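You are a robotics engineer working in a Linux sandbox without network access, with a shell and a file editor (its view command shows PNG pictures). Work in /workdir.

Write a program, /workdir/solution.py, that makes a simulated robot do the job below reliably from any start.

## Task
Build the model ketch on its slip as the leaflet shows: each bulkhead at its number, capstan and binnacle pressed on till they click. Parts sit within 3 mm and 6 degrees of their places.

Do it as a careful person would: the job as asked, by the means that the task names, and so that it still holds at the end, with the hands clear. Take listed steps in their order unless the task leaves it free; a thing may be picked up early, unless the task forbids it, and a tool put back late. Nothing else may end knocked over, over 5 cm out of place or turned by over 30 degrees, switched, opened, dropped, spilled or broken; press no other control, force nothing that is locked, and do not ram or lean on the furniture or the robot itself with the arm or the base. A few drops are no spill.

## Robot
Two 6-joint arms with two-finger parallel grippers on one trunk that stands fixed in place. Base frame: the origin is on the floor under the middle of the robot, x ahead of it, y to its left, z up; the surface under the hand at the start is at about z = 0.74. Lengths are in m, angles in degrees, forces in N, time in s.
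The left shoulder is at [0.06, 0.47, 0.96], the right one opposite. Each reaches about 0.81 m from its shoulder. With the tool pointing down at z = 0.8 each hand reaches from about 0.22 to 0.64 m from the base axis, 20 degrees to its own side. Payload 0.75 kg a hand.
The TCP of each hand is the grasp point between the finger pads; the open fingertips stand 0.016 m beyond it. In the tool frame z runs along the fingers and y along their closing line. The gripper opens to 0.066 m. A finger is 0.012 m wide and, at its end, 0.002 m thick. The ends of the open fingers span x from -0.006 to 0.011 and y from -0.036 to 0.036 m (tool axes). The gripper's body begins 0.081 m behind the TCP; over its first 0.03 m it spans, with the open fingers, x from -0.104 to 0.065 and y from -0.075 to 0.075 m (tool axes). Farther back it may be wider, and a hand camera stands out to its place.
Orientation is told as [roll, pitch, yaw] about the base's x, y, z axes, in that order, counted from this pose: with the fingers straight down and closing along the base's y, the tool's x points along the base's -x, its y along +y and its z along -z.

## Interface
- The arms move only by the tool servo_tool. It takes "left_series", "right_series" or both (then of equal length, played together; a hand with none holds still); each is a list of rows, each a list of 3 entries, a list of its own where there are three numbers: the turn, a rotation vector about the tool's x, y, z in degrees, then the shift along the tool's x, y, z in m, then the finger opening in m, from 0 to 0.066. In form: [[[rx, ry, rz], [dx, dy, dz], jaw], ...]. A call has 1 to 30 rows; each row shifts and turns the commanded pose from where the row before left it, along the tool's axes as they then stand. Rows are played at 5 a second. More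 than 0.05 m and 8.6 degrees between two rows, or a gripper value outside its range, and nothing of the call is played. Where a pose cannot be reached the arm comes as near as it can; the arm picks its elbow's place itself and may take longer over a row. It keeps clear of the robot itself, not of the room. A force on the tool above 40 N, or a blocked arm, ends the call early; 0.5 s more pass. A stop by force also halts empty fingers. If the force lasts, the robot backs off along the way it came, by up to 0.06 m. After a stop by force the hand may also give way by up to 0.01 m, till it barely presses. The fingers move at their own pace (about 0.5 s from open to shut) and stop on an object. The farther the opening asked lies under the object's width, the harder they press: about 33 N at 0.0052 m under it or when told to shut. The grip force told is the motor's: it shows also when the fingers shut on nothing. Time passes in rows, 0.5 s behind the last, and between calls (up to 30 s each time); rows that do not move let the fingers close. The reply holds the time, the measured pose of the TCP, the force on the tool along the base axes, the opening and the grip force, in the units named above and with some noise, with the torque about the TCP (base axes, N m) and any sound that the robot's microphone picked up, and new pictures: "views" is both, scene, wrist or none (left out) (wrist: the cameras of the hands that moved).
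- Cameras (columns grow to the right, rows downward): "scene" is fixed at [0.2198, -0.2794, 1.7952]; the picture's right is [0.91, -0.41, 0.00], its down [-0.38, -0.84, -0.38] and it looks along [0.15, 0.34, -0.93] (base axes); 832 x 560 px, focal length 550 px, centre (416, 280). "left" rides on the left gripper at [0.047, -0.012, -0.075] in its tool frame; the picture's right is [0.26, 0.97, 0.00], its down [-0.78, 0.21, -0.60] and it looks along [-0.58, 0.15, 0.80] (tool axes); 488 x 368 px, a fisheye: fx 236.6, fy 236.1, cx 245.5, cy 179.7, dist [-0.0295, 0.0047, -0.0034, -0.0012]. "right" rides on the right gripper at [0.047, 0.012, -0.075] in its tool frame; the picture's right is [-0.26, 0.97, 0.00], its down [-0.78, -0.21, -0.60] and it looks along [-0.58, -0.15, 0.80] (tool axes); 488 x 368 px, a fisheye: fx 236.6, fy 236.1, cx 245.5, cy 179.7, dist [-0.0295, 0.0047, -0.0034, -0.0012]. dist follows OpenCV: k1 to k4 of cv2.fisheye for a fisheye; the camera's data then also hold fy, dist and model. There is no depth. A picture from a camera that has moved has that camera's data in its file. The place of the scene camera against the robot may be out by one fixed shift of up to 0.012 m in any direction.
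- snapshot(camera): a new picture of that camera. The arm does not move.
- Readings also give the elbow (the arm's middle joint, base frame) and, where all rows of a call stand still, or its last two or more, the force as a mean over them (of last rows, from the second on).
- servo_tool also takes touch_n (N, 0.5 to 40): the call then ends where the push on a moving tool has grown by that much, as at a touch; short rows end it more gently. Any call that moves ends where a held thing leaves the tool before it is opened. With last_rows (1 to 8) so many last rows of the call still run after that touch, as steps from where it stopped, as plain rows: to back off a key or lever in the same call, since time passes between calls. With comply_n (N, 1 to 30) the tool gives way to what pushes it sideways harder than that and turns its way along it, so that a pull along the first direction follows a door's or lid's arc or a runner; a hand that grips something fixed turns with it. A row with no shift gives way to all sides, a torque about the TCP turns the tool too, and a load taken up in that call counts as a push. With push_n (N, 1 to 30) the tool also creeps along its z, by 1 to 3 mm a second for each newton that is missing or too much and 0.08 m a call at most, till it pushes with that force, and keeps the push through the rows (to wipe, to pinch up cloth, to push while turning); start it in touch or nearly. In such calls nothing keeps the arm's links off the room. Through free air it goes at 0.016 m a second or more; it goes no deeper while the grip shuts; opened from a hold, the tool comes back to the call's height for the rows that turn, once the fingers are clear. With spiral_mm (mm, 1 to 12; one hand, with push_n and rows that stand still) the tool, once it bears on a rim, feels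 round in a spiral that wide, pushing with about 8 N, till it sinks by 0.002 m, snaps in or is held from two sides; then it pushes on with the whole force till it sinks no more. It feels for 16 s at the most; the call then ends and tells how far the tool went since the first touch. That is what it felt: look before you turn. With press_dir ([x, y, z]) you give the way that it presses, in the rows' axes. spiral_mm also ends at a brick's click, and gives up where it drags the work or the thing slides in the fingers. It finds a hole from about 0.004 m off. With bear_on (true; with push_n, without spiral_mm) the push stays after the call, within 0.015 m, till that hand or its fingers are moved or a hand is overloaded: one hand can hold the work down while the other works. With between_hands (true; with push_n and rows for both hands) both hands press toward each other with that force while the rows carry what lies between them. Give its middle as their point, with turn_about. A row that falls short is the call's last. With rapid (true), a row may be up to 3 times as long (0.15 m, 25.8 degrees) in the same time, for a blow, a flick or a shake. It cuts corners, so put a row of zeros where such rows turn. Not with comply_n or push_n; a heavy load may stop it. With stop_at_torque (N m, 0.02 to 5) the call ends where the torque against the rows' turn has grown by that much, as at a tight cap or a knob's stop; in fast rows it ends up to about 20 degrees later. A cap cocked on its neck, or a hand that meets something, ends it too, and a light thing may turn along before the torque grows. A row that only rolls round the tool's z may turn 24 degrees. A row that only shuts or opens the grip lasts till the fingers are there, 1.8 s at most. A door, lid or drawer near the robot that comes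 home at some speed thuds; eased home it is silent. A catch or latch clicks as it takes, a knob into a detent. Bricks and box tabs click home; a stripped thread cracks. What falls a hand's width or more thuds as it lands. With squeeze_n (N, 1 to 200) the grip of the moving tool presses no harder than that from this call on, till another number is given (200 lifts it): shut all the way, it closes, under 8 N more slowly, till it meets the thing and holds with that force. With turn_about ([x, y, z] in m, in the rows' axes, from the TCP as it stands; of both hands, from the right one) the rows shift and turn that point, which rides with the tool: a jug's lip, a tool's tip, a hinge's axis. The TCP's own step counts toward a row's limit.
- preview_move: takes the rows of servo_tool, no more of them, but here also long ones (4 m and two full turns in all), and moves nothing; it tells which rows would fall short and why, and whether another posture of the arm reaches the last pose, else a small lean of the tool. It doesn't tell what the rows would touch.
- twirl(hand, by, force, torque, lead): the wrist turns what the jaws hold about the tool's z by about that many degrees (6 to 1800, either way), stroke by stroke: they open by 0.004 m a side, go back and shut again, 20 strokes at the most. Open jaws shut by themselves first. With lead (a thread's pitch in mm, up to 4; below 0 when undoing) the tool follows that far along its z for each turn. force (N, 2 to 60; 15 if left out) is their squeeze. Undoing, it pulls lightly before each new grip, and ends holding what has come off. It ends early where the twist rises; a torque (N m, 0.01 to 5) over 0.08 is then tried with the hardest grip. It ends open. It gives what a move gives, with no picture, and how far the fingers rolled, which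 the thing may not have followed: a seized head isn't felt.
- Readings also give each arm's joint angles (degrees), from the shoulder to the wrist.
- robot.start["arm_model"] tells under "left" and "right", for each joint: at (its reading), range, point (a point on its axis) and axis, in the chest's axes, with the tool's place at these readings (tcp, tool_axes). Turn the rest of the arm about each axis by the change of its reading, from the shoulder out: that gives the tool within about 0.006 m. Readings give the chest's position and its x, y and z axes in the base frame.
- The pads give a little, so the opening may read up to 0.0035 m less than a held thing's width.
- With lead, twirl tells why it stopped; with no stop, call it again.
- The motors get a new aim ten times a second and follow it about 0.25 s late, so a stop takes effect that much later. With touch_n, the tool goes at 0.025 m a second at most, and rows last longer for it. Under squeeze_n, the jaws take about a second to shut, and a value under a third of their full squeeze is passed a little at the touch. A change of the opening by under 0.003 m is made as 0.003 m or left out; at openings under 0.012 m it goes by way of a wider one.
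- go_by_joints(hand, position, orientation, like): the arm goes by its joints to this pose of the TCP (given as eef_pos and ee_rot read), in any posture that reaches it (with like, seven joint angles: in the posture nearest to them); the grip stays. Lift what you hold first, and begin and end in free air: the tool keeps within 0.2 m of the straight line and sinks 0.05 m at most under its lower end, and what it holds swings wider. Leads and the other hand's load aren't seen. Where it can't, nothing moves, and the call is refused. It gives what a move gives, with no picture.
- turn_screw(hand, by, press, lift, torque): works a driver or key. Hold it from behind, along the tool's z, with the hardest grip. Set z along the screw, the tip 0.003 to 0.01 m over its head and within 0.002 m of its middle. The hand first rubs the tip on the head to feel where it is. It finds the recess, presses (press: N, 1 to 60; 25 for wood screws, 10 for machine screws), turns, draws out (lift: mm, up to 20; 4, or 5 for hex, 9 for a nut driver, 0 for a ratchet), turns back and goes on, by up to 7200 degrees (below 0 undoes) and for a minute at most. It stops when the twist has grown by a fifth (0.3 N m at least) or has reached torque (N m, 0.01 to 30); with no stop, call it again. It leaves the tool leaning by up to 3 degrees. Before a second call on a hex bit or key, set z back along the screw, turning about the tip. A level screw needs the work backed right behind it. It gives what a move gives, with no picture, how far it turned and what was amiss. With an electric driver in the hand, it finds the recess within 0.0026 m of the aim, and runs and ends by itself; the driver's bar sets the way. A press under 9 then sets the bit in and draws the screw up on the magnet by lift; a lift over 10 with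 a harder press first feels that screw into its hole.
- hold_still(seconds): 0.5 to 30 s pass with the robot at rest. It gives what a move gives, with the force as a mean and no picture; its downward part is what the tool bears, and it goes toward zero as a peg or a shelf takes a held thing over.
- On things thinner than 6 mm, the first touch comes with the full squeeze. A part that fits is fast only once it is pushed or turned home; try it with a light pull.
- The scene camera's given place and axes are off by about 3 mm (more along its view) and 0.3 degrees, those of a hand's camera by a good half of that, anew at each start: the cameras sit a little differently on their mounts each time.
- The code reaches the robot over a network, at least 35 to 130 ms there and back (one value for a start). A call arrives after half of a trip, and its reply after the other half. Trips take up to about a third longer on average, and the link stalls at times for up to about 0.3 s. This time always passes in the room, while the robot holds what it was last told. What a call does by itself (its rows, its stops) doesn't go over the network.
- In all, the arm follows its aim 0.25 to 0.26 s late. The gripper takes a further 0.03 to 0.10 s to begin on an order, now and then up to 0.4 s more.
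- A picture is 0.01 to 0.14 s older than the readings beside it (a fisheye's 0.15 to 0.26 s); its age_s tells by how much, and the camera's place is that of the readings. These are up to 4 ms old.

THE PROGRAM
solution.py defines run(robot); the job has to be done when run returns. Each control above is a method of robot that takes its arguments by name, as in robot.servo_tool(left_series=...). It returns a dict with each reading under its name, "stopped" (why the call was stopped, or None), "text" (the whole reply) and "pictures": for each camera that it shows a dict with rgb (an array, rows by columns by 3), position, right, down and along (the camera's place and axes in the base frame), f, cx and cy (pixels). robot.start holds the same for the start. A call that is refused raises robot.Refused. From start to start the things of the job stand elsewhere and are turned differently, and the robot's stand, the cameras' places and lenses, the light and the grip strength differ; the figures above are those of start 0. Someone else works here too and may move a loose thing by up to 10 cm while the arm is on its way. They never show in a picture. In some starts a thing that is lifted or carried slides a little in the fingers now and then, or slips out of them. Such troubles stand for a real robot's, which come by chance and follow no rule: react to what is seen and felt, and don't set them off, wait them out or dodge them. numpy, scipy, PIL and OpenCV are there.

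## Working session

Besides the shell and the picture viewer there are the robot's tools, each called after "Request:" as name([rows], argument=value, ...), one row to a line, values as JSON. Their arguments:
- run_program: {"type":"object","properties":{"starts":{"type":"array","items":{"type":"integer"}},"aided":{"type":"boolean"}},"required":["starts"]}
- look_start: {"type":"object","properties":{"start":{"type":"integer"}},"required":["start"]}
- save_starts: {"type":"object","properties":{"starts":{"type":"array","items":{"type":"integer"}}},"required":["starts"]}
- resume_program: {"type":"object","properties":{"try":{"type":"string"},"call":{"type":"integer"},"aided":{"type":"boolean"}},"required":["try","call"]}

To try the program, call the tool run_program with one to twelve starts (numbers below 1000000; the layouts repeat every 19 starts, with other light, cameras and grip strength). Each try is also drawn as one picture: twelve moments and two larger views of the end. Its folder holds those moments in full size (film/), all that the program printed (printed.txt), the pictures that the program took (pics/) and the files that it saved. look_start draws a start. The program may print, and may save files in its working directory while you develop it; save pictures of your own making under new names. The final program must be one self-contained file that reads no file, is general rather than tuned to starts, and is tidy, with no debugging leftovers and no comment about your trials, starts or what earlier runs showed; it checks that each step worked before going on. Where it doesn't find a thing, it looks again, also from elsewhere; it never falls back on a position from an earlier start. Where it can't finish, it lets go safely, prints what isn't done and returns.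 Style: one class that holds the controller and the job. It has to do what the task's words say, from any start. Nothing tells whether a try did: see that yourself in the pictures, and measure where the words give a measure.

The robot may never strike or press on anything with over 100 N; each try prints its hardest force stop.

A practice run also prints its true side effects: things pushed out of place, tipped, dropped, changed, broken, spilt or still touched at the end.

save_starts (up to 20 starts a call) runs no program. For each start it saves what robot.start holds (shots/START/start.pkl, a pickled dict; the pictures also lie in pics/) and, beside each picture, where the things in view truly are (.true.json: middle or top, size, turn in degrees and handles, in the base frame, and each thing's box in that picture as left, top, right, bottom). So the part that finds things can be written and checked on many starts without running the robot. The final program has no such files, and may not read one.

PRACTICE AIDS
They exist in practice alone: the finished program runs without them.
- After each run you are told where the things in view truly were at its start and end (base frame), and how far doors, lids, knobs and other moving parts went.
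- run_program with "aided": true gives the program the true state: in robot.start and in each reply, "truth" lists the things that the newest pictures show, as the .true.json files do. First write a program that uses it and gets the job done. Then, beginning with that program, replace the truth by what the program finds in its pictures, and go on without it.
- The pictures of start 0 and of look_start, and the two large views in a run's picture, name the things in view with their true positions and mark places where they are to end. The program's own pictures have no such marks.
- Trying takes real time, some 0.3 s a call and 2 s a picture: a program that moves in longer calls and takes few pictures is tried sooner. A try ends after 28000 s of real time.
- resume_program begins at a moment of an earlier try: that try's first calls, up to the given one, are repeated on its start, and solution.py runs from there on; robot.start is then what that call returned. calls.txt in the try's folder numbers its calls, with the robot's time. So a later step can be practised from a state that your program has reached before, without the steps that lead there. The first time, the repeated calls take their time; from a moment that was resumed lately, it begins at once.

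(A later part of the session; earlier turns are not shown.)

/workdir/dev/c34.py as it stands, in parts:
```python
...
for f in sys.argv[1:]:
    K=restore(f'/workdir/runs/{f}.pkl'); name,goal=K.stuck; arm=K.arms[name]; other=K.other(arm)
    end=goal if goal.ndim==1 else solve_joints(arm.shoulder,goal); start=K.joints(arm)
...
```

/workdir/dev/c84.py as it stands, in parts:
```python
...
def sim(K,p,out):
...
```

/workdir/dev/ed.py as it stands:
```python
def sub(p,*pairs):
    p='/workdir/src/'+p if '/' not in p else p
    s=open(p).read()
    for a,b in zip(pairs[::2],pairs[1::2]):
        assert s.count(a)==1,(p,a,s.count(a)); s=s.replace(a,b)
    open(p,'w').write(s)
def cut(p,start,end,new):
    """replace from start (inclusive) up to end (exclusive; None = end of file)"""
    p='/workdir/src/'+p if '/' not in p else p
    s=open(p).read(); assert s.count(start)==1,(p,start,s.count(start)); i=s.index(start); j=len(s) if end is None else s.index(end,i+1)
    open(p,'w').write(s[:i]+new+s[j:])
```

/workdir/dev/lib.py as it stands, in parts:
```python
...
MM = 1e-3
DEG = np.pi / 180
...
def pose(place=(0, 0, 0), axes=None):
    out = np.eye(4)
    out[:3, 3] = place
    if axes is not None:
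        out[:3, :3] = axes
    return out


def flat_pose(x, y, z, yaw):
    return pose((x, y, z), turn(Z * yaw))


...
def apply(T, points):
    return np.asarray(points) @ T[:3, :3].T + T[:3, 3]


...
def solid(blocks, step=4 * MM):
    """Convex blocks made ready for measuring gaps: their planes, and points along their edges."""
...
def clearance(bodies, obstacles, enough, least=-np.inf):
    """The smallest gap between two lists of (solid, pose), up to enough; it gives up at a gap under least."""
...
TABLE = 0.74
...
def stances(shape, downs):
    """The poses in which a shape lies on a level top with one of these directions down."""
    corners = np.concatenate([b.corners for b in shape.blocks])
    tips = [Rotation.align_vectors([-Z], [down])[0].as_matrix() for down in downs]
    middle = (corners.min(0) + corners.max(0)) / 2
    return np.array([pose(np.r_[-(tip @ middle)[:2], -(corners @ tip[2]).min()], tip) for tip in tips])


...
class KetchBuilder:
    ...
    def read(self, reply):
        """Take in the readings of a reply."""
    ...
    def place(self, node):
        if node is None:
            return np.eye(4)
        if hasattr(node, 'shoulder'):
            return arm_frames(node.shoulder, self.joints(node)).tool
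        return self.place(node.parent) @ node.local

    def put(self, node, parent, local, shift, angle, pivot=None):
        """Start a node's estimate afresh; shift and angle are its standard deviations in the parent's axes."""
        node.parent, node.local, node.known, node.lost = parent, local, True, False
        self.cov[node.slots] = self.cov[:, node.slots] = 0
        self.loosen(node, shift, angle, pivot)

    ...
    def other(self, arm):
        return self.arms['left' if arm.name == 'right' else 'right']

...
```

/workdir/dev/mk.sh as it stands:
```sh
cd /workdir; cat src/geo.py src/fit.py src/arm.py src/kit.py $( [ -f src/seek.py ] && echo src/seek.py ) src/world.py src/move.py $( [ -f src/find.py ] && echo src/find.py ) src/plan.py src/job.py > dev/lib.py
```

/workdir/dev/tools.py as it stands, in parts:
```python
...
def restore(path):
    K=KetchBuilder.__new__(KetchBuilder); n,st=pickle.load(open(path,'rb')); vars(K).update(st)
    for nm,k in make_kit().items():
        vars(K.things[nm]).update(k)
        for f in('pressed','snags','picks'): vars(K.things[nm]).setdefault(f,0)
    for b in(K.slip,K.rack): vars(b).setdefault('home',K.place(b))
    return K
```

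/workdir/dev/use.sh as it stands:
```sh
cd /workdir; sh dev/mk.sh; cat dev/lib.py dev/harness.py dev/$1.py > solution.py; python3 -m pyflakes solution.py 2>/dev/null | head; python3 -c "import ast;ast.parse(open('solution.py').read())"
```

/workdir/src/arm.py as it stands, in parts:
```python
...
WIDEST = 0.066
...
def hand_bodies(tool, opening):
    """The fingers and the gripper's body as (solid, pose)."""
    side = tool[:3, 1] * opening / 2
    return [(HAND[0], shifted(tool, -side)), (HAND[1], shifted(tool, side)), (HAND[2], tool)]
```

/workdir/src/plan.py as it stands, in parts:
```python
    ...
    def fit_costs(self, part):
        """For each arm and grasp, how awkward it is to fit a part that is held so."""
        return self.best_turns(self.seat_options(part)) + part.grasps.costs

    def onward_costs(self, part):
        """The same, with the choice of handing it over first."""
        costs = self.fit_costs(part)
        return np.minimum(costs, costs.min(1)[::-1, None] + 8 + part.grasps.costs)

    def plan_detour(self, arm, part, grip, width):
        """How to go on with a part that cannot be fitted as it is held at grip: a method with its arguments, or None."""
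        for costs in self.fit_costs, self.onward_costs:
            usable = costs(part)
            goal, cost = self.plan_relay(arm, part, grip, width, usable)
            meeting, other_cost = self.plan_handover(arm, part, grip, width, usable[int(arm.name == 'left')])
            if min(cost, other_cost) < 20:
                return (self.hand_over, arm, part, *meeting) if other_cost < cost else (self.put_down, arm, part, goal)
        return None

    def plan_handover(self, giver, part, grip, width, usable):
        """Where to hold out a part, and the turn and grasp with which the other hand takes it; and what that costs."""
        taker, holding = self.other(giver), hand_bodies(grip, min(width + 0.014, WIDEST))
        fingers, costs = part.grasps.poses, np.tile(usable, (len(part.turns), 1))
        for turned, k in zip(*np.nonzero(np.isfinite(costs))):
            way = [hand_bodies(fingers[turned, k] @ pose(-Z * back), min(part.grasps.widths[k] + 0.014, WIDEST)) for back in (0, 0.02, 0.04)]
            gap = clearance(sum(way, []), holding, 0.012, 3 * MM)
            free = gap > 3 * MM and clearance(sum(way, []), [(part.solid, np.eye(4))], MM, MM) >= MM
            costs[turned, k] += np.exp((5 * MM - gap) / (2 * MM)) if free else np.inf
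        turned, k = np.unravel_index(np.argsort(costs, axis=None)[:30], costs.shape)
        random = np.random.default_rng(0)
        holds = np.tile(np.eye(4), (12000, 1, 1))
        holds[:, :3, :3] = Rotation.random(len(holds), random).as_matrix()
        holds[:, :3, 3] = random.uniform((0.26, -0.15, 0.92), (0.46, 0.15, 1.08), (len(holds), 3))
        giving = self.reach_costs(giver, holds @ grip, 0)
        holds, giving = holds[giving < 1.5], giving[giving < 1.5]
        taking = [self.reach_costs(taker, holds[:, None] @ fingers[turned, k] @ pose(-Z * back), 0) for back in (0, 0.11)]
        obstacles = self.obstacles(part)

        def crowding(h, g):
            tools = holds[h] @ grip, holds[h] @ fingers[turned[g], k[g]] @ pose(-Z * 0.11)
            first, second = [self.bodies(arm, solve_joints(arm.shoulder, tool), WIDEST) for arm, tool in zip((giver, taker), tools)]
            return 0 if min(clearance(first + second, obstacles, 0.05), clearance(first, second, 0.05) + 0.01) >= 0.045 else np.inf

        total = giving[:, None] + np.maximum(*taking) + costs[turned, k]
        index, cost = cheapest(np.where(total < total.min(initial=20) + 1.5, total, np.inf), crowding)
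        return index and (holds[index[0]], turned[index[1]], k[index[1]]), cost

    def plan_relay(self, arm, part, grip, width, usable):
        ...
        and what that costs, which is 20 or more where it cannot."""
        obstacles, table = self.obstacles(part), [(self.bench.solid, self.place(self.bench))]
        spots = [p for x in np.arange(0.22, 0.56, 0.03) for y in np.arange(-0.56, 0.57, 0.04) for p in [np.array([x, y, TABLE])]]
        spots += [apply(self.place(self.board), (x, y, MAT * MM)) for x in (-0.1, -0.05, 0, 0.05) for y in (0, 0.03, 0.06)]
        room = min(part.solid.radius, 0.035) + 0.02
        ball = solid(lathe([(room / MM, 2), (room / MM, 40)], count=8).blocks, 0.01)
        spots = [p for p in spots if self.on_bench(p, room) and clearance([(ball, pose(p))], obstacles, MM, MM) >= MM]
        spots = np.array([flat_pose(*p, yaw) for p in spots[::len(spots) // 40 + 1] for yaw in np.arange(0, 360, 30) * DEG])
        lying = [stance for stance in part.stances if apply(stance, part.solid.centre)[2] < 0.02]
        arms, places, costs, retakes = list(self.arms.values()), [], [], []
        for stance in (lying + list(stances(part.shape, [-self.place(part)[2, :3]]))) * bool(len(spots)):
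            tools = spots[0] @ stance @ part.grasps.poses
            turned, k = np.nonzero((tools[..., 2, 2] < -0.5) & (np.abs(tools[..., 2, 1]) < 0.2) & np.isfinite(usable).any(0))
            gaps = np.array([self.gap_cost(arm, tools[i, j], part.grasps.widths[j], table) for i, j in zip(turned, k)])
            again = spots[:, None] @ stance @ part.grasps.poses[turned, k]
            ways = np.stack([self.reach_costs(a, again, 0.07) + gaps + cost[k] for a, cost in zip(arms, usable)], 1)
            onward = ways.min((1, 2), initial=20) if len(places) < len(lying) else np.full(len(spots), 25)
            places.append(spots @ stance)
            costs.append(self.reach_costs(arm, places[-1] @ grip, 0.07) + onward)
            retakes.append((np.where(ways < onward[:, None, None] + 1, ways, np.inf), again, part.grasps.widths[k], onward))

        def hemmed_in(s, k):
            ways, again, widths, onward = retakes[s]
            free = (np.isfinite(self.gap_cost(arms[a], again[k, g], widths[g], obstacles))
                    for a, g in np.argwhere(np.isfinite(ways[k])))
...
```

```bash
cd /workdir/dev; cat > p1.py <<'E'
from ed import *
cut('plan.py','    def onward_costs(self','    def plan_detour','''    def onward_costs(self, part):
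        """The same, with the choice of handing it over first where the grasp leaves room for the other hand."""
        costs, poses, widths = self.fit_costs(part), part.grasps.poses, part.grasps.widths
        onward, wrists = costs.copy(), (poses @ pose(-Z * 0.09))[..., :3, 3]
        for a, k in np.argwhere(np.isinf(costs)):
            spans = np.linalg.norm(wrists - wrists[0, k], axis=2) * np.isfinite(costs[1 - a])
            farthest = zip(*np.unravel_index(np.argsort(-spans, axis=None)[:4], spans.shape))
            if any(spans[t, j] and hands_gap(poses[0, k], widths[k], poses[t, j], widths[j]) > 4 * MM for t, j in farthest):
                onward[a, k] = costs[1 - a].min() + 8 + part.grasps.costs[k]
        return onward

''')
cut('plan.py','        taker, holding = self.other(giver)','        turned, k = np.unravel_index(np.argsort(costs, axis=None)[:30]','''        taker, fingers, widths = self.other(giver), part.grasps.poses, part.grasps.widths
        costs = np.tile(usable, (len(part.turns), 1))
        for turned, k in np.argwhere(np.isfinite(costs)):
            gap = hands_gap(grip, width, fingers[turned, k], widths[k])
            free = gap > 3 * MM and clearance(way_in(fingers[turned, k], widths[k]), [(part.solid, np.eye(4))], MM, MM) >= MM
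            costs[turned, k] += np.exp((5 * MM - gap) / (2 * MM)) if free else np.inf
''')
s=open('/workdir/src/arm.py').read()+'''

def way_in(tool, width):
    """The hand's bodies on the last of its way along the fingers to a thing so wide."""
    opening = min(width + 0.014, WIDEST)
    return [body for back in (0, 0.02, 0.04) for body in hand_bodies(tool @ pose(-Z * back), opening)]


def hands_gap(giver, held_width, taker, width):
    """How far the hands keep apart when one takes a thing from the other."""
    return clearance(way_in(taker, width), hand_bodies(giver, min(held_width + 0.014, WIDEST)), 0.012, 3 * MM)
'''
open('/workdir/src/arm.py','w').write(s)
sub('plan.py',"""        lying = [stance for stance in part.stances if apply(stance, part.solid.centre)[2] < 0.02]
""","",
"""        for stance in (lying + list(stances(part.shape, [-self.place(part)[2, :3]]))) * bool(len(spots)):
""","""        for stance in [*part.stances, *stances(part.shape, [-self.place(part)[2, :3]])] * bool(len(spots)):
            steady = len(places) < len(part.stances) and apply(stance, part.solid.centre)[2] < 0.02
""","if len(places) < len(lying) else","if steady else")
E
PYTHONPATH=. python3 p1.py; cd ..; sh dev/mk.sh; cd dev; (time python3 c84.py 1 24) 2>&1 | cut -c1-170 | tail -28 & python3 c84.py 2 30 | cut -c1-170 > /tmp/o2; wait; cat /tmp/o2
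```

```text
OK  036_start225 binnacle 2 (0.39 -0.40 0.75) 9s take r binn 81, over 6, FIT
OK  036_start225 capstan 1 (0.51 0.08 0.75) 1s take l caps 29, FIT
OK  038_start239 bulkhead 3 1 (0.48 0.01 0.74) 4s take r bulk 59, over 34, FIT
OK  038_start246 bulkhead 4 0 (0.36 0.27 0.74) 7s take l bulk 55, over 38, over 42, FIT
OK  036_start210 cabin 3 (0.29 0.46 0.77) 2s take l cabi 30, over 46, FIT
OK  036_start212 bulkhead 7 0 (0.30 -0.13 0.74) 3s take r bulk 57, over 38, FIT
OK  038_start241 binnacle 3 (0.46 0.02 0.77) 10s take r binn 64, over 6, FIT
OK  038_start246 bulkhead 3 0 (0.32 0.03 0.74) 4s take r bulk 55, over 38, FIT
OK  036_start215 bulkhead 6 0 (0.28 0.44 0.74) 7s take l bulk 65, over 42, over 38, FIT
OK  036_start217 cabin 0 (0.44 0.12 0.74) 0s take l cabi 38, FIT
OK  038_start241 short mast 0 (0.55 0.25 0.75) 4s take l shor 85, FIT
OK  036_start223 bulkhead 1 1 (0.25 0.44 0.74) 8s drag, take l bulk 35, over 10, FIT
OK  036_start215 tall mast 0 (0.24 -0.24 0.75) 3s take r tall 47, FIT
OK  038_start241 bulkhead 1 0 (0.44 -0.01 0.74) 7s drag, take r bulk 39, over 23, FIT
OK  036_start215 cabin 3 (0.44 0.08 0.77) 2s take l cabi 29, over 48, FIT
OK  036_start222 bulkhead 6 1 (0.27 -0.27 0.74) 3s take r bulk 65, over 46, FIT
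OK  038_start235 bulkhead 3 1 (0.46 -0.44 0.74) 4s take r bulk 55, over 38, FIT
OK  036_start228 bulkhead 5 1 (0.51 0.04 0.74) 4s take r bulk 59, over 30, FIT
OK  036_start211 bulkhead 7 0 (0.38 -0.44 0.74) 3s take r bulk 55, over 38, FIT
OK  036_start210 bulkhead 6 1 (0.27 0.30 0.74) 5s take l bulk 55, over 38, over 44, FIT
OK  038_start241 dinghy 1 (0.37 -0.38 0.76) 3s take r ding 104, over 6, FIT
OK  038_start239 bulkhead 3 0 (0.50 -0.06 0.74) 4s take r bulk 65, over 38, FIT
OK  038_start241 bulkhead 3 0 (0.24 -0.29 0.74) 4s take r bulk 55, over 38, FIT
OK  036_start228 bulkhead 2 0 (0.38 -0.06 0.74) 6s take r bulk 63, over 38, FIT

real	1m54.544s
user	1m52.657s
sys	0m1.186s
OK  038_start241 bulkhead 3 0 (0.56 0.17 0.74) 5s take l bulk 55, over 44, FIT
OK  036_start215 capstan 1 (0.31 0.40 0.75) 2s take l caps 29, FIT
OK  036_start211 tall mast 0 (0.42 0.20 0.75) 0s take l tall 55, FIT
OK  036_start217 bulkhead 5 0 (0.50 0.14 0.74) 7s take l bulk 55, over 38, over 42, FIT
OK  036_start222 bulkhead 7 1 (0.33 -0.39 0.74) 4s take r cabi 4, down (0.40 -0.40 0.74), take r bulk 55, over 34, FIT
OK  038_start240 bulkhead 5 1 (0.48 -0.06 0.74) 3s take r bulk 55, over 34, FIT
OK  036_start223 cabin 1 (0.37 0.48 0.76) 0s take l cabi 57, FIT
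OK  036_start211 cabin 3 (0.48 -0.09 0.77) 3s take r cabi 29, over 42, FIT
OK  036_start219 binnacle 0 (0.25 0.33 0.74) 0s take l binn 12, FIT
OK  038_start232 bulkhead 6 0 (0.55 0.26 0.74) 6s take l bulk 55, over 38, over 42, FIT
OK  038_start240 bulkhead 5 1 (0.48 0.06 0.74) 4s take r bulk 65, over 38, FIT
OK  038_start237 dinghy 1 (0.53 0.28 0.76) 4s take l ding 97, over 85, FIT
OK  038_start247 bulkhead 2 0 (0.32 -0.47 0.74) 6s take r bulk 55, over 38, FIT
OK  036_start214 bulkhead 5 1 (0.23 0.49 0.74) 8s take l bulk 65, over 42, over 38, FIT
OK  038_start243 binnacle 0 (0.34 -0.45 0.74) 0s take r binn 18, FIT
OK  036_start210 tall mast 0 (0.58 -0.46 0.75) 3s take r tall 85, FIT
OK  036_start228 bulkhead 7 1 (0.57 0.10 0.74) 6s take l bulk 59, over 10, over 46, FIT
OK  036_start215 tall mast 0 (0.55 0.26 0.75) 2s take l tall 87, FIT
OK  036_start214 cabin 0 (0.51 -0.39 0.74) 0s take r cabi 54, FIT
OK  038_start235 bulkhead 6 1 (0.46 -0.48 0.74) 3s take r bulk 57, over 38, FIT
OK  036_start217 bulkhead 6 1 (0.45 0.26 0.74) 6s take l bulk 55, over 38, over 42, FIT
OK  036_start228 cabin 3 (0.43 -0.06 0.77) 2s take r cabi 28, over 36, FIT
OK  036_start215 capstan 0 (0.29 -0.46 0.74) 0s take r caps 12, FIT
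OK  036_start212 capstan 2 (0.32 0.33 0.75) 11s take l caps 83, over 9, FIT
OK  038_start239 bulkhead 2 0 (0.27 -0.23 0.74) 4s take r bulk 55, over 34, FIT
OK  036_start223 bulkhead 3 1 (0.31 0.26 0.74) 4s take l bulk 57, over 38, FIT
OK  038_start235 short mast 0 (0.34 -0.51 0.75) 1s take r shor 75, FIT
OK  038_start235 capstan 2 (0.49 -0.45 0.75) 1s take r caps 35, FIT
OK  038_start246 bulkhead 3 0 (0.40 -0.45 0.74) 4s take r bulk 55, over 38, FIT
OK  036_start223 bulkhead 1 0 (0.47 -0.14 0.74) 14s drag, drag, take r bulk 31, over 22, FIT
```

```bash
cd /workdir/dev; cat > c97.py <<'E'
from c84 import *
for f in('039_start256/cp_bulkhead7','039_start259/cp_bulkhead7'):
    K=restore(f'/workdir/runs/{f}.pkl'); p=K.things['bulkhead 6']; p.snags=0; out=[]; sim(K,p,out); print(out)
    K=restore(f'/workdir/runs/{f}.pkl'); p=K.things['bulkhead 6']; p.snags=0; K.arms['right'].held=None
    K.put(p,None,flat_pose(.32,.3,TABLE,1.5)@p.stances[0],MM,DEG); out=[]; sim(K,p,out); print(out)
E
python3 c97.py; grep -v checkpoint ../runs/039_start250/log.txt | cut -c1-170 | awk -F'[][]' '$2>=425 && $2<=446'; sed -n '430,443p' ../runs/039_start250/calls.txt | cut -c1-200
```

```text
['down (0.40 -0.12 0.74)', 'take r bulk 42', 'over 37', 'FIT']
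['no way to take the bulkhead 6']
['down (0.37 -0.12 0.74)', 'take r bulk 42', 'over 37', 'FIT']
['no way to take the bulkhead 6']
[428] plan_relay left bulkhead 7 (0.018 0.008 0.025 y88 t90) 0.05 arr -> [(0.460 0.225 0.743 y90 t90) 20.56] 0.5s
[428] plan_relay left bulkhead 7 (0.018 0.008 0.025 y88 t90) 0.05 arr -> [(0.405 0.040 0.743 y180 t90) 13.77] 0.3s
[428] plan_detour left bulkhead 7 (0.018 0.008 0.025 y88 t90) 0.05 -> [fn left bulkhead 7 (0.285 0.025 1.018 y119 t74)] 2.1s
[428] hand_over left bulkhead 7 (0.285 0.025 1.018 y119 t74) 1 38
[442] REPLY servo_tool stopped in row 1 (left hand): the held thing left the tool; the commanded pose is now the measured one ['stopped in row 1 (left hand): the held thi
[442] TROUBLE RuntimeError('the right arm stopped short: stopped in row 1 (left hand): the held thing left the tool; the commanded pose is now the measured one')
430 925.6 s servo_tool
431 925.6 s snapshot
432 925.7 s snapshot
433 929.4 s servo_tool
434 929.4 s snapshot
435 931.4 s servo_tool
436 932.5 s servo_tool
437 933.7 s servo_tool
438 934.9 s servo_tool
439 936.0 s servo_tool
440 937.2 s servo_tool
441 938.4 s servo_tool
442 939.6 s servo_tool
443 940.4 s servo_tool
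```

```bash
cd /workdir && sh dev/use.sh m5 && cat dev/m5.py && cat dev/lg.py | head -20
```

```text
def main(d):
    if RESUME: d.read(d.robot.start)
    d.note('UNDONE',d.build())
# compact log: python3 dev/lg.py run start...
import sys,re,glob
r=sys.argv[1]
for d in ([f'/workdir/runs/{r}_start{s}' for s in sys.argv[2:]] or sorted(glob.glob(f'/workdir/runs/{r}_start*'))):
    out=[]; on=False; last=0; L=open(d+'/log.txt').read().split('\n')
    on=not any('SURVEY' in l for l in L)
    for l in L:
        m=re.match(r'\[(\d+)\] (.*)',l)
        if not m:
            if re.match(r'\w+Error',l): out.append('!!'+l[:150])
            continue
        n,t=int(m.group(1)),re.sub(r' +',' ',m.group(2)).replace('bulkhead ','b').replace('[ ','[')
        if t.startswith('SURVEY'): on=True; out.append(f'S{n}'); last=n; continue
        if not on and not re.search('TROUBLE|REPLY|Trace',t): continue
        if re.match(r'== check|plan_|home |review \d+ \[\]|drag slip|verify|feel True|found (bench|slip|rack|board)',t) or "['heard: snap']" in t: continue
        m=re.match(r'MOUNTED (.*?) \[(.*?)\] \[(.*?)\]',t)
        if m:
            import numpy as np
            e=np.linalg.norm(np.array(m.group(2).split(),float)); a=np.linalg.norm(np.array(m.group(3).split(),float))
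            t='%s+%d'%(m.group(1).upper()[:5],n-last)+('(%.1fmm %.1fd)'%(e,a) if e>1.4 or a>2.8 else ''); last=n; out.append(t); continue
```

Request:
run_program(starts=[367,340,301,304,315,316,322,305,312], aided=true)

```text
start 367: the program ran to its end; ended at 1429 s after 840 calls; force stops 0; side effects: none; picture: runs/047_start367/film.png
truly, at the start (base frame, m): keel building slip middle [0.499, 0.03, 0.791], turned -87.0 degrees; bulkhead middle [0.442, 0.375, 0.773], turned 0.0 degrees; bulkhead middle [0.574, 0.375, 0.773], turned 0.0 degrees; bulkhead middle [0.354, 0.375, 0.773], turned 0.0 degrees; bulkhead middle [0.618, 0.375, 0.773], turned 0.0 degrees; bulkhead middle [0.486, 0.375, 0.773], turned 0.0 degrees; bulkhead middle [0.398, 0.375, 0.773], turned 0.0 degrees; bulkhead middle [0.53, 0.375, 0.773], turned 0.0 degrees; ship deck middle [0.45, -0.248, 0.76], turned -1.0 degrees; ship cabin middle [0.277, -0.394, 0.759], turned -50.0 degrees; dinghy middle [0.382, -0.41, 0.755], turned -72.0 degrees; short mast middle [0.536, -0.365, 0.816], turned -91.0 degrees; tall mast middle [0.586, -0.366, 0.841], turned -91.0 degrees; capstan middle [0.433, -0.38, 0.761], turned -91.0 degrees; binnacle middle [0.605, -0.414, 0.753], turned -61.0 degrees; ship fittings board middle [0.452, -0.296, 0.755], turned -91.0 degrees
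truly, at the end (base frame, m): keel building slip middle [0.504, 0.036, 0.791], turned -89.0 degrees; bulkhead middle [0.506, -0.081, 0.801], turned -88.0 degrees; bulkhead middle [0.506, -0.039, 0.801], turned 92.0 degrees; bulkhead middle [0.505, 0.003, 0.801], turned -88.0 degrees; bulkhead middle [0.504, 0.045, 0.801], turned 91.0 degrees; bulkhead middle [0.503, 0.087, 0.801], turned 91.0 degrees; bulkhead middle [0.502, 0.129, 0.801], turned 91.0 degrees; bulkhead middle [0.501, 0.17, 0.801], turned -89.0 degrees; ship deck middle [0.504, 0.037, 0.838], turned -89.0 degrees; ship cabin middle [0.503, 0.072, 0.843], turned -88.0 degrees; dinghy middle [0.504, 0.016, 0.851], turned -89.0 degrees; short mast middle [0.502, 0.107, 0.864], turned 46.0 degrees; tall mast middle [0.506, -0.019, 0.889], turned -49.0 degrees; capstan middle [0.506, -0.06, 0.843], turned 115.0 degrees; binnacle middle [0.501, 0.15, 0.846], turned -47.0 degrees; bulkhead board middle [0.483, 0.375, 0.75], turned -90.0 degrees

start 340: the program ran to its end; ended at 1415 s after 882 calls; force stops 0; side effects: none; picture: runs/047_start340/film.png
truly, at the start (base frame, m): keel building slip middle [0.483, 0.041, 0.791], turned -83.0 degrees; bulkhead middle [0.429, 0.401, 0.773], turned 4.0 degrees; bulkhead middle [0.56, 0.41, 0.773], turned 4.0 degrees; bulkhead middle [0.341, 0.395, 0.773], turned 4.0 degrees; bulkhead middle [0.604, 0.413, 0.773], turned 4.0 degrees; bulkhead middle [0.473, 0.404, 0.773], turned 4.0 degrees; bulkhead middle [0.385, 0.398, 0.773], turned 4.0 degrees; bulkhead middle [0.516, 0.407, 0.773], turned 4.0 degrees; ship deck middle [0.453, -0.242, 0.76], turned 0.0 degrees; ship cabin middle [0.3, -0.337, 0.761], turned 16.0 degrees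; dinghy middle [0.375, -0.396, 0.756], turned 29.0 degrees; short mast middle [0.54, -0.358, 0.816], turned -90.0 degrees; tall mast middle [0.59, -0.358, 0.841], turned -90.0 degrees; capstan middle [0.438, -0.327, 0.761], turned -34.0 degrees; binnacle middle [0.521, -0.43, 0.749], turned -115.0 degrees; ship fittings board middle [0.455, -0.29, 0.755], turned -90.0 degrees
truly, at the end (base frame, m): keel building slip middle [0.497, 0.044, 0.791], turned -94.0 degrees; bulkhead middle [0.488, -0.072, 0.801], turned -94.0 degrees; bulkhead middle [0.491, -0.031, 0.801], turned 86.0 degrees; bulkhead middle [0.494, 0.011, 0.801], turned -94.0 degrees; bulkhead middle [0.497, 0.053, 0.801], turned 87.0 degrees; bulkhead middle [0.5, 0.095, 0.801], turned 87.0 degrees; bulkhead middle [0.506, 0.179, 0.801], turned -94.0 degrees; ship deck middle [0.497, 0.046, 0.838], turned -94.0 degrees; ship cabin middle [0.499, 0.081, 0.843], turned -94.0 degrees; dinghy middle [0.495, 0.025, 0.851], turned -94.0 degrees; short mast middle [0.501, 0.116, 0.864], turned 41.0 degrees; tall mast middle [0.492, -0.01, 0.889], turned -79.0 degrees; capstan middle [0.49, -0.052, 0.843], turned 106.0 degrees; binnacle middle [0.505, 0.158, 0.846], turned 2.0 degrees; bulkhead board middle [0.476, 0.405, 0.75], turned -86.0 degrees; ship fittings board middle [0.454, -0.29, 0.755], turned -90.0 degrees

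start 301: the program ran to its end; ended at 1737 s after 1030 calls; force stops 0; side effects: none; picture: runs/047_start301/film.png
truly, at the start (base frame, m): keel building slip middle [0.52, 0.087, 0.791], turned -100.0 degrees; bulkhead middle [0.458, 0.439, 0.773], turned -5.0 degrees; bulkhead middle [0.59, 0.428, 0.773], turned -5.0 degrees; bulkhead middle [0.37, 0.446, 0.773], turned -5.0 degrees; bulkhead middle [0.633, 0.424, 0.773], turned -5.0 degrees; bulkhead middle [0.502, 0.435, 0.773], turned -5.0 degrees; bulkhead middle [0.414, 0.443, 0.773], turned -5.0 degrees; bulkhead middle [0.546, 0.431, 0.773], turned -5.0 degrees; ship deck middle [0.503, -0.192, 0.76], turned 0.0 degrees; ship cabin middle [0.373, -0.336, 0.761], turned 22.0 degrees; dinghy middle [0.55, -0.345, 0.756], turned -171.0 degrees; short mast middle [0.59, -0.308, 0.816], turned -90.0 degrees; tall mast middle [0.64, -0.308, 0.841], turned -90.0 degrees; capstan middle [0.44, -0.38, 0.751], turned 174.0 degrees; binnacle middle [0.463, -0.295, 0.757], turned -157.0 degrees; ship fittings board middle [0.505, -0.24, 0.755], turned -90.0 degrees
truly, at the end (base frame, m): keel building slip middle [0.506, 0.101, 0.791], turned -107.0 degrees; bulkhead middle [0.471, -0.01, 0.801], turned 73.0 degrees; bulkhead middle [0.484, 0.03, 0.801], turned -107.0 degrees; bulkhead middle [0.496, 0.07, 0.801], turned 73.0 degrees; bulkhead middle [0.546, 0.23, 0.801], turned 73.0 degrees; ship deck middle [0.507, 0.103, 0.838], turned -107.0 degrees; ship cabin middle [0.517, 0.137, 0.843], turned 73.0 degrees; dinghy middle [0.501, 0.083, 0.851], turned 72.0 degrees; short mast middle [0.528, 0.17, 0.864], turned -138.0 degrees; tall mast middle [0.49, 0.05, 0.889],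 turned -2.0 degrees; capstan middle [0.477, 0.01, 0.843], turned -34.0 degrees; binnacle middle [0.54, 0.21, 0.846], turned -77.0 degrees; bulkhead board middle [0.504, 0.435, 0.75], turned -95.0 degrees

start 304: the program ran to its end; ended at 1474 s after 840 calls; force stops 0; side effects: none; picture: runs/047_start304/film.png
truly, at the start (base frame, m): keel building slip middle [0.552, 0.097, 0.791], turned -87.0 degrees; bulkhead middle [0.426, 0.439, 0.773], turned -2.0 degrees; bulkhead middle [0.558, 0.435, 0.773], turned -2.0 degrees; bulkhead middle [0.338, 0.442, 0.773], turned -2.0 degrees; bulkhead middle [0.602, 0.433, 0.773], turned -2.0 degrees; bulkhead middle [0.47, 0.438, 0.773], turned -2.0 degrees; bulkhead middle [0.382, 0.44, 0.773], turned -2.0 degrees; bulkhead middle [0.514, 0.436, 0.773], turned -2.0 degrees; ship deck middle [0.453, -0.192, 0.76], turned 0.0 degrees; ship cabin middle [0.274, -0.288, 0.758], turned -47.0 degrees; dinghy middle [0.629, -0.266, 0.753], turned -90.0 degrees; short mast middle [0.54, -0.308, 0.816], turned -90.0 degrees; tall mast middle [0.59, -0.308, 0.841], turned -90.0 degrees; capstan middle [0.437, -0.324, 0.761], turned -90.0 degrees; binnacle middle [0.485, -0.292, 0.764], turned -90.0 degrees; ship fittings board middle [0.455, -0.24, 0.755], turned -90.0 degrees
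truly, at the end (base frame, m): keel building slip middle [0.53, 0.091, 0.791], turned -94.0 degrees; bulkhead middle [0.523, -0.026, 0.801], turned -94.0 degrees; bulkhead middle [0.525, 0.016, 0.801], turned 87.0 degrees; bulkhead middle [0.528, 0.058, 0.801], turned -92.0 degrees; bulkhead middle [0.531, 0.1, 0.801], turned 86.0 degrees; bulkhead middle [0.533, 0.142, 0.801], turned 86.0 degrees; bulkhead middle [0.539, 0.225, 0.801], turned -94.0 degrees; ship deck middle [0.53, 0.093, 0.838], turned -94.0 degrees; ship cabin middle [0.532, 0.127, 0.843], turned -94.0 degrees; dinghy middle [0.688, -0.245, 0.748], turned -161.0 degrees; short mast middle [0.54, -0.308, 0.816], turned -90.0 degrees; tall mast middle [0.354, -0.21, 0.755], turned -157.0 degrees; capstan middle [0.524, -0.005, 0.843], turned 146.0 degrees; binnacle middle [0.537, 0.205, 0.846], turned -102.0 degrees; bulkhead board middle [0.473, 0.437, 0.75], turned -92.0 degrees; ship fittings board middle [0.455, -0.24, 0.755], turned -90.0 degrees

start 315: the program ran to its end; ended at 1399 s after 867 calls; force stops 0; side effects: none; picture: runs/047_start315/film.png
truly, at the start (base frame, m): keel building slip middle [0.5, 0.056, 0.791], turned -93.0 degrees; bulkhead middle [0.427, 0.382, 0.773], turned -7.0 degrees; bulkhead middle [0.558, 0.365, 0.773], turned -7.0 degrees; bulkhead middle [0.339, 0.393, 0.773], turned -7.0 degrees; bulkhead middle [0.601, 0.36, 0.773], turned -7.0 degrees; bulkhead middle [0.47, 0.376, 0.773], turned -7.0 degrees; bulkhead middle [0.383, 0.387, 0.773], turned -7.0 degrees; bulkhead middle [0.514, 0.371, 0.773], turned -7.0 degrees; ship deck middle [0.453, -0.242, 0.76], turned 0.0 degrees; ship cabin middle [0.282, -0.411, 0.758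], turned -145.0 degrees; dinghy middle [0.432, -0.333, 0.756], turned -5.0 degrees; short mast middle [0.54, -0.358, 0.816], turned -90.0 degrees; tall mast middle [0.59, -0.358, 0.841], turned -90.0 degrees; capstan middle [0.491, -0.43, 0.751], turned 169.0 degrees; binnacle middle [0.543, -0.431, 0.749], turned -86.0 degrees; ship fittings board middle [0.455, -0.29, 0.755], turned -90.0 degrees
truly, at the end (base frame, m): keel building slip middle [0.494, 0.064, 0.791], turned -91.0 degrees; bulkhead middle [0.493, -0.053, 0.801], turned -91.0 degrees; bulkhead middle [0.493, -0.011, 0.801], turned 89.0 degrees; bulkhead middle [0.494, 0.031, 0.801], turned -89.0 degrees; bulkhead middle [0.494, 0.073, 0.801], turned 90.0 degrees; bulkhead middle [0.495, 0.115, 0.801], turned 89.0 degrees; bulkhead middle [0.496, 0.199, 0.801], turned -91.0 degrees; ship deck middle [0.494, 0.066, 0.838], turned -91.0 degrees; ship cabin middle [0.494, 0.101, 0.843], turned 90.0 degrees; dinghy middle [0.494, 0.045, 0.851], turned -91.0 degrees; short mast middle [0.495, 0.136, 0.864], turned 44.0 degrees; tall mast middle [0.494, 0.01, 0.889], turned -51.0 degrees; capstan middle [0.493, -0.032, 0.843], turned 38.0 degrees; binnacle middle [0.495, 0.178, 0.846], turned -45.0 degrees; bulkhead board middle [0.467, 0.377, 0.75], turned -97.0 degrees; ship fittings board middle [0.455, -0.29, 0.755], turned -90.0 degrees

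start 316: the program ran to its end; ended at 1302 s after 844 calls; force stops 0; side effects: none; picture: runs/047_start316/film.png
truly, at the start (base frame, m): keel building slip middle [0.495, 0.036, 0.791], turned -99.0 degrees; bulkhead middle [0.423, 0.377, 0.773], turned -4.0 degrees; bulkhead middle [0.555, 0.367, 0.773], turned -4.0 degrees; bulkhead middle [0.335, 0.384, 0.773], turned -4.0 degrees; bulkhead middle [0.599, 0.364, 0.773], turned -4.0 degrees; bulkhead middle [0.467, 0.374, 0.773], turned -4.0 degrees; bulkhead middle [0.379, 0.381, 0.773], turned -4.0 degrees; bulkhead middle [0.511, 0.371, 0.773], turned -4.0 degrees; ship deck middle [0.453, -0.242, 0.76], turned 0.0 degrees; ship cabin middle [0.322, -0.408, 0.759], turned -22.0 degrees; dinghy middle [0.387, -0.356, 0.756], turned -90.0 degrees; short mast middle [0.54, -0.358, 0.816], turned -90.0 degrees; tall mast middle [0.59, -0.358, 0.841], turned -90.0 degrees; capstan middle [0.487, -0.325, 0.761], turned -109.0 degrees; binnacle middle [0.559, -0.393, 0.757], turned 64.0 degrees; bulkhead board middle [0.467, 0.374, 0.75], turned -94.0 degrees
truly, at the end (base frame, m): keel building slip middle [0.494, 0.057, 0.791], turned -99.0 degrees; bulkhead middle [0.476, -0.059, 0.801], turned -99.0 degrees; bulkhead middle [0.482, -0.018, 0.801], turned 81.0 degrees; bulkhead middle [0.489, 0.024, 0.801], turned -96.0 degrees; bulkhead middle [0.495, 0.065, 0.801], turned 84.0 degrees; bulkhead middle [0.514, 0.19, 0.801], turned -99.0 degrees; ship deck middle [0.494, 0.058, 0.838], turned -99.0 degrees; ship cabin middle [0.499, 0.093, 0.843], turned -99.0 degrees; dinghy middle [0.49, 0.037, 0.851], turned 82.0 degrees; short mast middle [0.505, 0.127, 0.864],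 turned -76.0 degrees; tall mast middle [0.485, 0.003, 0.889], turned -54.0 degrees; capstan middle [0.479, -0.038, 0.843], turned 84.0 degrees; binnacle middle [0.511, 0.169, 0.846], turned -25.0 degrees; bulkhead board middle [0.47, 0.374, 0.75], turned -95.0 degrees; ship fittings board middle [0.454, -0.29, 0.755], turned -90.0 degrees

start 322: the program ran to its end; ended at 1190 s after 648 calls; force stops 0; side effects: none; picture: runs/047_start322/film.png
truly, at the start (base frame, m): keel building slip middle [0.422, 0.064, 0.791], turned -113.0 degrees; bulkhead middle [0.377, 0.398, 0.773], turned -4.0 degrees; bulkhead middle [0.509, 0.39, 0.773], turned -4.0 degrees; bulkhead middle [0.289, 0.404, 0.773], turned -4.0 degrees; bulkhead middle [0.553, 0.387, 0.773], turned -4.0 degrees; bulkhead middle [0.421, 0.395, 0.773], turned -4.0 degrees; bulkhead middle [0.333, 0.401, 0.773], turned -4.0 degrees; bulkhead middle [0.465, 0.392, 0.773], turned -4.0 degrees; ship deck middle [0.378, -0.227, 0.76], turned 4.0 degrees; ship cabin middle [0.259, -0.39, 0.761], turned -82.0 degrees; dinghy middle [0.294, -0.328, 0.756], turned -144.0 degrees; short mast middle [0.473, -0.336, 0.816], turned -86.0 degrees; tall mast middle [0.523, -0.333, 0.841], turned -86.0 degrees; capstan middle [0.396, -0.362, 0.761], turned -173.0 degrees; binnacle middle [0.581, -0.333, 0.749], turned -124.0 degrees; ship fittings board middle [0.384, -0.274, 0.755], turned -86.0 degrees
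truly, at the end (base frame, m): keel building slip middle [0.34, 0.066, 0.791], turned -89.0 degrees; bulkhead middle [0.343, -0.051, 0.801], turned -89.0 degrees; bulkhead middle [0.342, -0.009, 0.801], turned 91.0 degrees; bulkhead middle [0.341, 0.033, 0.801], turned -89.0 degrees; bulkhead middle [0.339, 0.116, 0.801], turned -88.0 degrees; bulkhead middle [0.338, 0.158, 0.801], turned -89.0 degrees; bulkhead middle [0.337, 0.2, 0.801], turned 91.0 degrees; ship deck middle [0.334, 0.051, 0.838], turned 15.0 degrees; ship cabin middle [0.259, -0.39, 0.761], turned -82.0 degrees; dinghy middle [0.294, -0.328, 0.756], turned -144.0 degrees; short mast middle [0.473, -0.336, 0.816], turned -86.0 degrees; tall mast middle [0.523, -0.333, 0.841], turned -86.0 degrees; capstan middle [0.396, -0.362, 0.761], turned -173.0 degrees; binnacle middle [0.581, -0.333, 0.749], turned -124.0 degrees; bulkhead board middle [0.425, 0.395, 0.75], turned -94.0 degrees; ship fittings board middle [0.384, -0.274, 0.755], turned -86.0 degrees

start 305: the program ran to its end; ended at 1543 s after 908 calls; force stops 0; side effects: none; picture: runs/047_start305/film.png
truly, at the start (base frame, m): keel building slip middle [0.515, 0.043, 0.791], turned -96.0 degrees; bulkhead middle [0.424, 0.389, 0.773], turned 0.0 degrees; bulkhead middle [0.556, 0.388, 0.773], turned 0.0 degrees; bulkhead middle [0.336, 0.39, 0.773], turned 0.0 degrees; bulkhead middle [0.6, 0.388, 0.773], turned 0.0 degrees; bulkhead middle [0.468, 0.389, 0.773], turned 0.0 degrees; bulkhead middle [0.38, 0.39, 0.773], turned 0.0 degrees; bulkhead middle [0.512, 0.388, 0.773], turned 0.0 degrees; ship deck middle [0.46, -0.235, 0.76], turned 2.0 degrees; ship cabin middle [0.302, -0.358, 0.761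], turned -25.0 degrees; dinghy middle [0.446, -0.352, 0.756], turned 64.0 degrees; short mast middle [0.551, -0.348, 0.816], turned -88.0 degrees; tall mast middle [0.601, -0.347, 0.841], turned -88.0 degrees; capstan middle [0.499, -0.365, 0.761], turned -122.0 degrees; binnacle middle [0.58, -0.397, 0.753], turned -92.0 degrees; ship fittings board middle [0.464, -0.282, 0.755], turned -88.0 degrees
truly, at the end (base frame, m): keel building slip middle [0.5, 0.062, 0.791], turned -94.0 degrees; bulkhead middle [0.492, -0.055, 0.801], turned -94.0 degrees; bulkhead middle [0.495, -0.013, 0.801], turned 86.0 degrees; bulkhead middle [0.498, 0.029, 0.801], turned -93.0 degrees; bulkhead middle [0.501, 0.07, 0.801], turned 86.0 degrees; bulkhead middle [0.503, 0.112, 0.801], turned 86.0 degrees; bulkhead middle [0.509, 0.196, 0.801], turned -94.0 degrees; ship deck middle [0.5, 0.063, 0.838], turned -94.0 degrees; ship cabin middle [0.502, 0.098, 0.843], turned -94.0 degrees; dinghy middle [0.499, 0.042, 0.851], turned -94.0 degrees; short mast middle [0.505, 0.133, 0.864], turned -79.0 degrees; tall mast middle [0.496, 0.008, 0.889], turned -51.0 degrees; capstan middle [0.493, -0.034, 0.843], turned 54.0 degrees; binnacle middle [0.508, 0.175, 0.846], turned -125.0 degrees; bulkhead board middle [0.47, 0.389, 0.75], turned -91.0 degrees; ship fittings board middle [0.465, -0.282, 0.755], turned -88.0 degrees

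start 312: the program ran to its end; ended at 1394 s after 880 calls; force stops 0; side effects: none; picture: runs/047_start312/film.png
truly, at the start (base frame, m): keel building slip middle [0.462, 0.099, 0.791], turned -74.0 degrees; bulkhead middle [0.413, 0.443, 0.773], turned 5.0 degrees; bulkhead middle [0.544, 0.454, 0.773], turned 5.0 degrees; bulkhead middle [0.325, 0.436, 0.773], turned 5.0 degrees; bulkhead middle [0.588, 0.457, 0.773], turned 5.0 degrees; bulkhead middle [0.457, 0.447, 0.773], turned 5.0 degrees; bulkhead middle [0.369, 0.439, 0.773], turned 5.0 degrees; bulkhead middle [0.501, 0.45, 0.773], turned 5.0 degrees; ship deck middle [0.453, -0.192, 0.76], turned 0.0 degrees; ship cabin middle [0.305, -0.354, 0.76], turned -22.0 degrees; dinghy middle [0.38, -0.294, 0.756], turned 93.0 degrees; short mast middle [0.54, -0.308, 0.816], turned -90.0 degrees; tall mast middle [0.59, -0.308, 0.841], turned -90.0 degrees; capstan middle [0.411, -0.38, 0.751], turned 12.0 degrees; binnacle middle [0.475, -0.363, 0.752], turned -70.0 degrees; bulkhead board middle [0.457, 0.447, 0.75], turned -85.0 degrees
truly, at the end (base frame, m): keel building slip middle [0.45, 0.101, 0.791], turned -77.0 degrees; bulkhead middle [0.477, -0.013, 0.801], turned -77.0 degrees; bulkhead middle [0.467, 0.028, 0.801], turned 105.0 degrees; bulkhead middle [0.457, 0.069, 0.801], turned -75.0 degrees; bulkhead middle [0.448, 0.11, 0.801], turned -76.0 degrees; bulkhead middle [0.418, 0.233, 0.801], turned 103.0 degrees; ship deck middle [0.449, 0.103, 0.838], turned -77.0 degrees; ship cabin middle [0.441, 0.137, 0.843], turned -76.0 degrees; dinghy middle [0.454, 0.083, 0.851], turned -77.0 degrees; short mast middle [0.433, 0.171, 0.864], turned -61.0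 degrees; tall mast middle [0.462, 0.048, 0.889], turned -38.0 degrees; capstan middle [0.472, 0.008, 0.843], turned -160.0 degrees; binnacle middle [0.423, 0.212, 0.846], turned -150.0 degrees; bulkhead board middle [0.458, 0.447, 0.75], turned -85.0 degrees; ship fittings board middle [0.455, -0.24, 0.755], turned -90.0 degrees
```

```bash
cd /workdir && python3 dev/lg.py 047 | cut -c1-1800; grep -c "heard: snap" runs/047_start*/log.txt
```

```text
== 301 S46 B1+61 B2+57 B3+53 B4+48 B5+46 B6+46 B7+55 [494]FF [3.1 1.7 15.2] q3 40 DECK+114 [572]press_on CAPST+63 [599]hand_over [673]TROUBLE ('the fingers landed on something by the binnacle') [694]examine binnacle (0.434 0.306 0.774 y-142 t0) [699]found binnacle (0.387 0.221 0.840 y152 t90) [-1.2 1.9 1.5] 5s BINNA+150 CABIN+42 [792]REPLY servo_tool stopped in row 3 (right hand): the held thing left the tool; the commanded pose is  [792]TROUBLE ('the right arm stopped short: stopped in row 3 (right hand): the held thing left the tool;  [802]examine dinghy (0.574 -0.354 0.750 y-9 t0) [809]found dinghy (0.578 -0.352 0.748 y-11 t27) [0.6 1.7 1.4] 4s [819]put_down [834]examine dinghy (0.406 -0.241 0.766 y162 t0) [841]found dinghy (0.407 -0.238 0.749 y159 t2) [0. 2.7 1.3] 4s DINGH+107 SHORT+52 TALL +69 [1030]UNDONE [] [1030]calls 1030 pictures 177 sim 1737 real 1740 cpu 238 rss 419
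== 304 S42 B1+61 B2+51 B3+46 B4+51 B5+47 B6+49 B7+49 [471]FF [-0.1 1.6 15.4] q3 58 DECK+104 [543]press_on CAPST+61 [610]press_on BINNA+67 CABIN+51 [680]TROUBLE ('no free way for the right arm') [694]set_aside right [694]put_down [715]TROUBLE ('the fingers missed the dinghy') [721]examine dinghy (0.646 -0.248 0.750 y-159 t0) [726]found dinghy 28 t1) [3.7 8.1 -0.2] 4s [733]REPLY servo_tool stopped in row 2 (right hand): the held thing left the tool; the commanded pose is  [733]TROUBLE ('the right arm stopped short: stopped in row 2 (right hand): the held thing left the tool;  [745]REPLY servo_tool stopped in row 2 (right hand): the held thing left the tool; the commanded pose is  [745]TROUBLE ('the right arm stopped short: stopped in row 2 (right hand): the held thing left the tool;  [760]TROUBLE ('the fingers missed the dinghy') [769]examine dinghy (0.669 -0.239 0.750 y-12 t0) [774]examine dinghy (0.681 -0.238 0.750 y-154 t0) [780]examine dinghy (0.668 -0.254 0.766 y79 t0) [784]found dinghy (0.692 -0.237 0.752 y-161 t11) [3.7 9.7 -4. ] 11s [784]TROUBLE ('no way to take the dinghy') [789]examine dinghy (0.669 -0.240 0.766 y4 t0) [794]found dinghy (0.691 -0.234 0.741 y20 t3) [3.1 10.1 1. ] 4s [794]TROUBLE ('no way to take the dinghy') [794]FAILED dinghy [364.9 -307.8 -103.1] [3. 1.5 -74.2] sim 1373 cpu 300 rss 433 [840]UNDONE ['the dinghy is not in its place', 'the short mast is not in its place', 'the tall mast is no [840]calls 840 pictures 142 sim 1474 real 1600 cpu 304 rss 433
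== 305 S65 B1+83 B2+50 B3+47 B4+63 [371]FF [0.7 -2.4 25.8] q3 84 [374]TROUBLE ('the b5 did not go in') B5+108 B6+47 B7+47 DECK+67 CAPST+43 [634]hand_over [679]press_on BINNA+80 CABIN+42 DINGH+38 SHORT+46 TALL +43 [908]UNDONE [] [908]calls 908 pictures 158 sim 1542 real 1598 cpu 214 rss 469
== 312 S46 B1+68 [153]FF [0.5 -4.3 26.6] q3 94 B2+75 B3+49 B4+49 B5+49 B6+46 B7+48 DECK+65 [539]FF [1.1 3.5 10.8] q3 91 [559]FF [1.6 2.4 10.8] q3 92 [560]TROUBLE ('the capstan did not go in') CAPST+96 [602]hand_over BINNA+58 CABIN+55 DINGH+41 SHORT+51 TALL +48 [880]UNDONE [] [880]calls 880 pictures 152 sim 1394 real 1508 cpu 209 rss 478
== 315 S42 B1+60 B2+53 B3+49 B4+50 B5+49 [352]FF [0.4 -1.3 25.8] q3 92 B6+84 B7+47 DECK+83 CAPST+40 [561]TROUBLE ('the binnacle is not where it was') [568]examine binnacle (0.468 -0.442 0.774 y-38 t0) [574]found binnacle (0.451 -0.454 0.748 y109 t87) [2.5 1.3 -0. ] 3s [583]hand_over BINNA+73 CABIN+41 DINGH+56 SHORT+55 TALL +47 [867]UNDONE [] [867]calls 867 pictures 149 sim 1399 real 1522 cpu 215 rss 453
== 316 S45 B1+62 B2+51 B3+51 B4+50 B5+50 B6+48 B7+48 [457]FF [1.4 3.1 15. ] q3 51 DECK+83 [528]press_on CAPST+59 [557]hand_over [602]press_on BINNA+75 CABIN+50 DINGH+39 SHORT+50 TALL +45 [844]UNDONE [] [844]calls 844 pictures 144 sim 1302 real 1430 cpu 193 rss 434
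== 322 S44 B1+45 B2+50 B3+47 B4+51 B5+49 B6+50 [375]FF [4.3 -1.5 19.8] q3 78 [378]hand_over B7+119 [529]press_on [547]TROUBLE ('the slip is not where it was') [580]TROUBLE ('the slip is nowhere to be seen') [612]FAILED deck [0.6 0.2 8.3] [3.3 -5. 0.1] sim 1073 cpu 178 rss 415 [647]TROUBLE ('the slip is nowhere to be seen') [648]UNDONE ['the deck is not in its place', 'the capstan is not in its place', 'the binnacle is not in i [648]calls 648 pictures 134 sim 1190 real 1294 cpu 216 rss 415
== 340 S60 B1+59 B2+60 B3+48 B4+50 B5+49 B6+48 B7+46 DECK+57 [515]press_on CAPST+59 [578]press_on BINNA+60(1.5mm 0.2d) CABIN+45 [676]FF [2.1 3.3 6.2] q3 62 DINGH+64 [740]FF [1.8 5.2 35.1] q3 61 SHORT+70 TALL +65(1.6mm 1.7d) [882]UNDONE [] [882]calls 882 pictures 154 sim 1415 real 1505 cpu 195 rss 418
== 367 S46 B1+63 B2+50 B3+48 B4+50 B5+47 B6+49 B7+48 [451]FF [0.6 3.3 15. ] q3 59 DECK+81 [522]press_on CAPST+57 [550]hand_over [597]press_on BINNA+78(1.6mm 0.2d) CABIN+47 DINGH+38 SHORT+54 TALL +46 [840]UNDONE [] [840]calls 840 pictures 143 sim 1429 real 1513 cpu 206 rss 434
runs/047_start301/log.txt:2
runs/047_start304/log.txt:2
runs/047_start305/log.txt:2
runs/047_start312/log.txt:2
runs/047_start315/log.txt:2
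runs/047_start316/log.txt:2
runs/047_start322/log.txt:0
runs/047_start340/log.txt:2
runs/047_start367/log.txt:2
```

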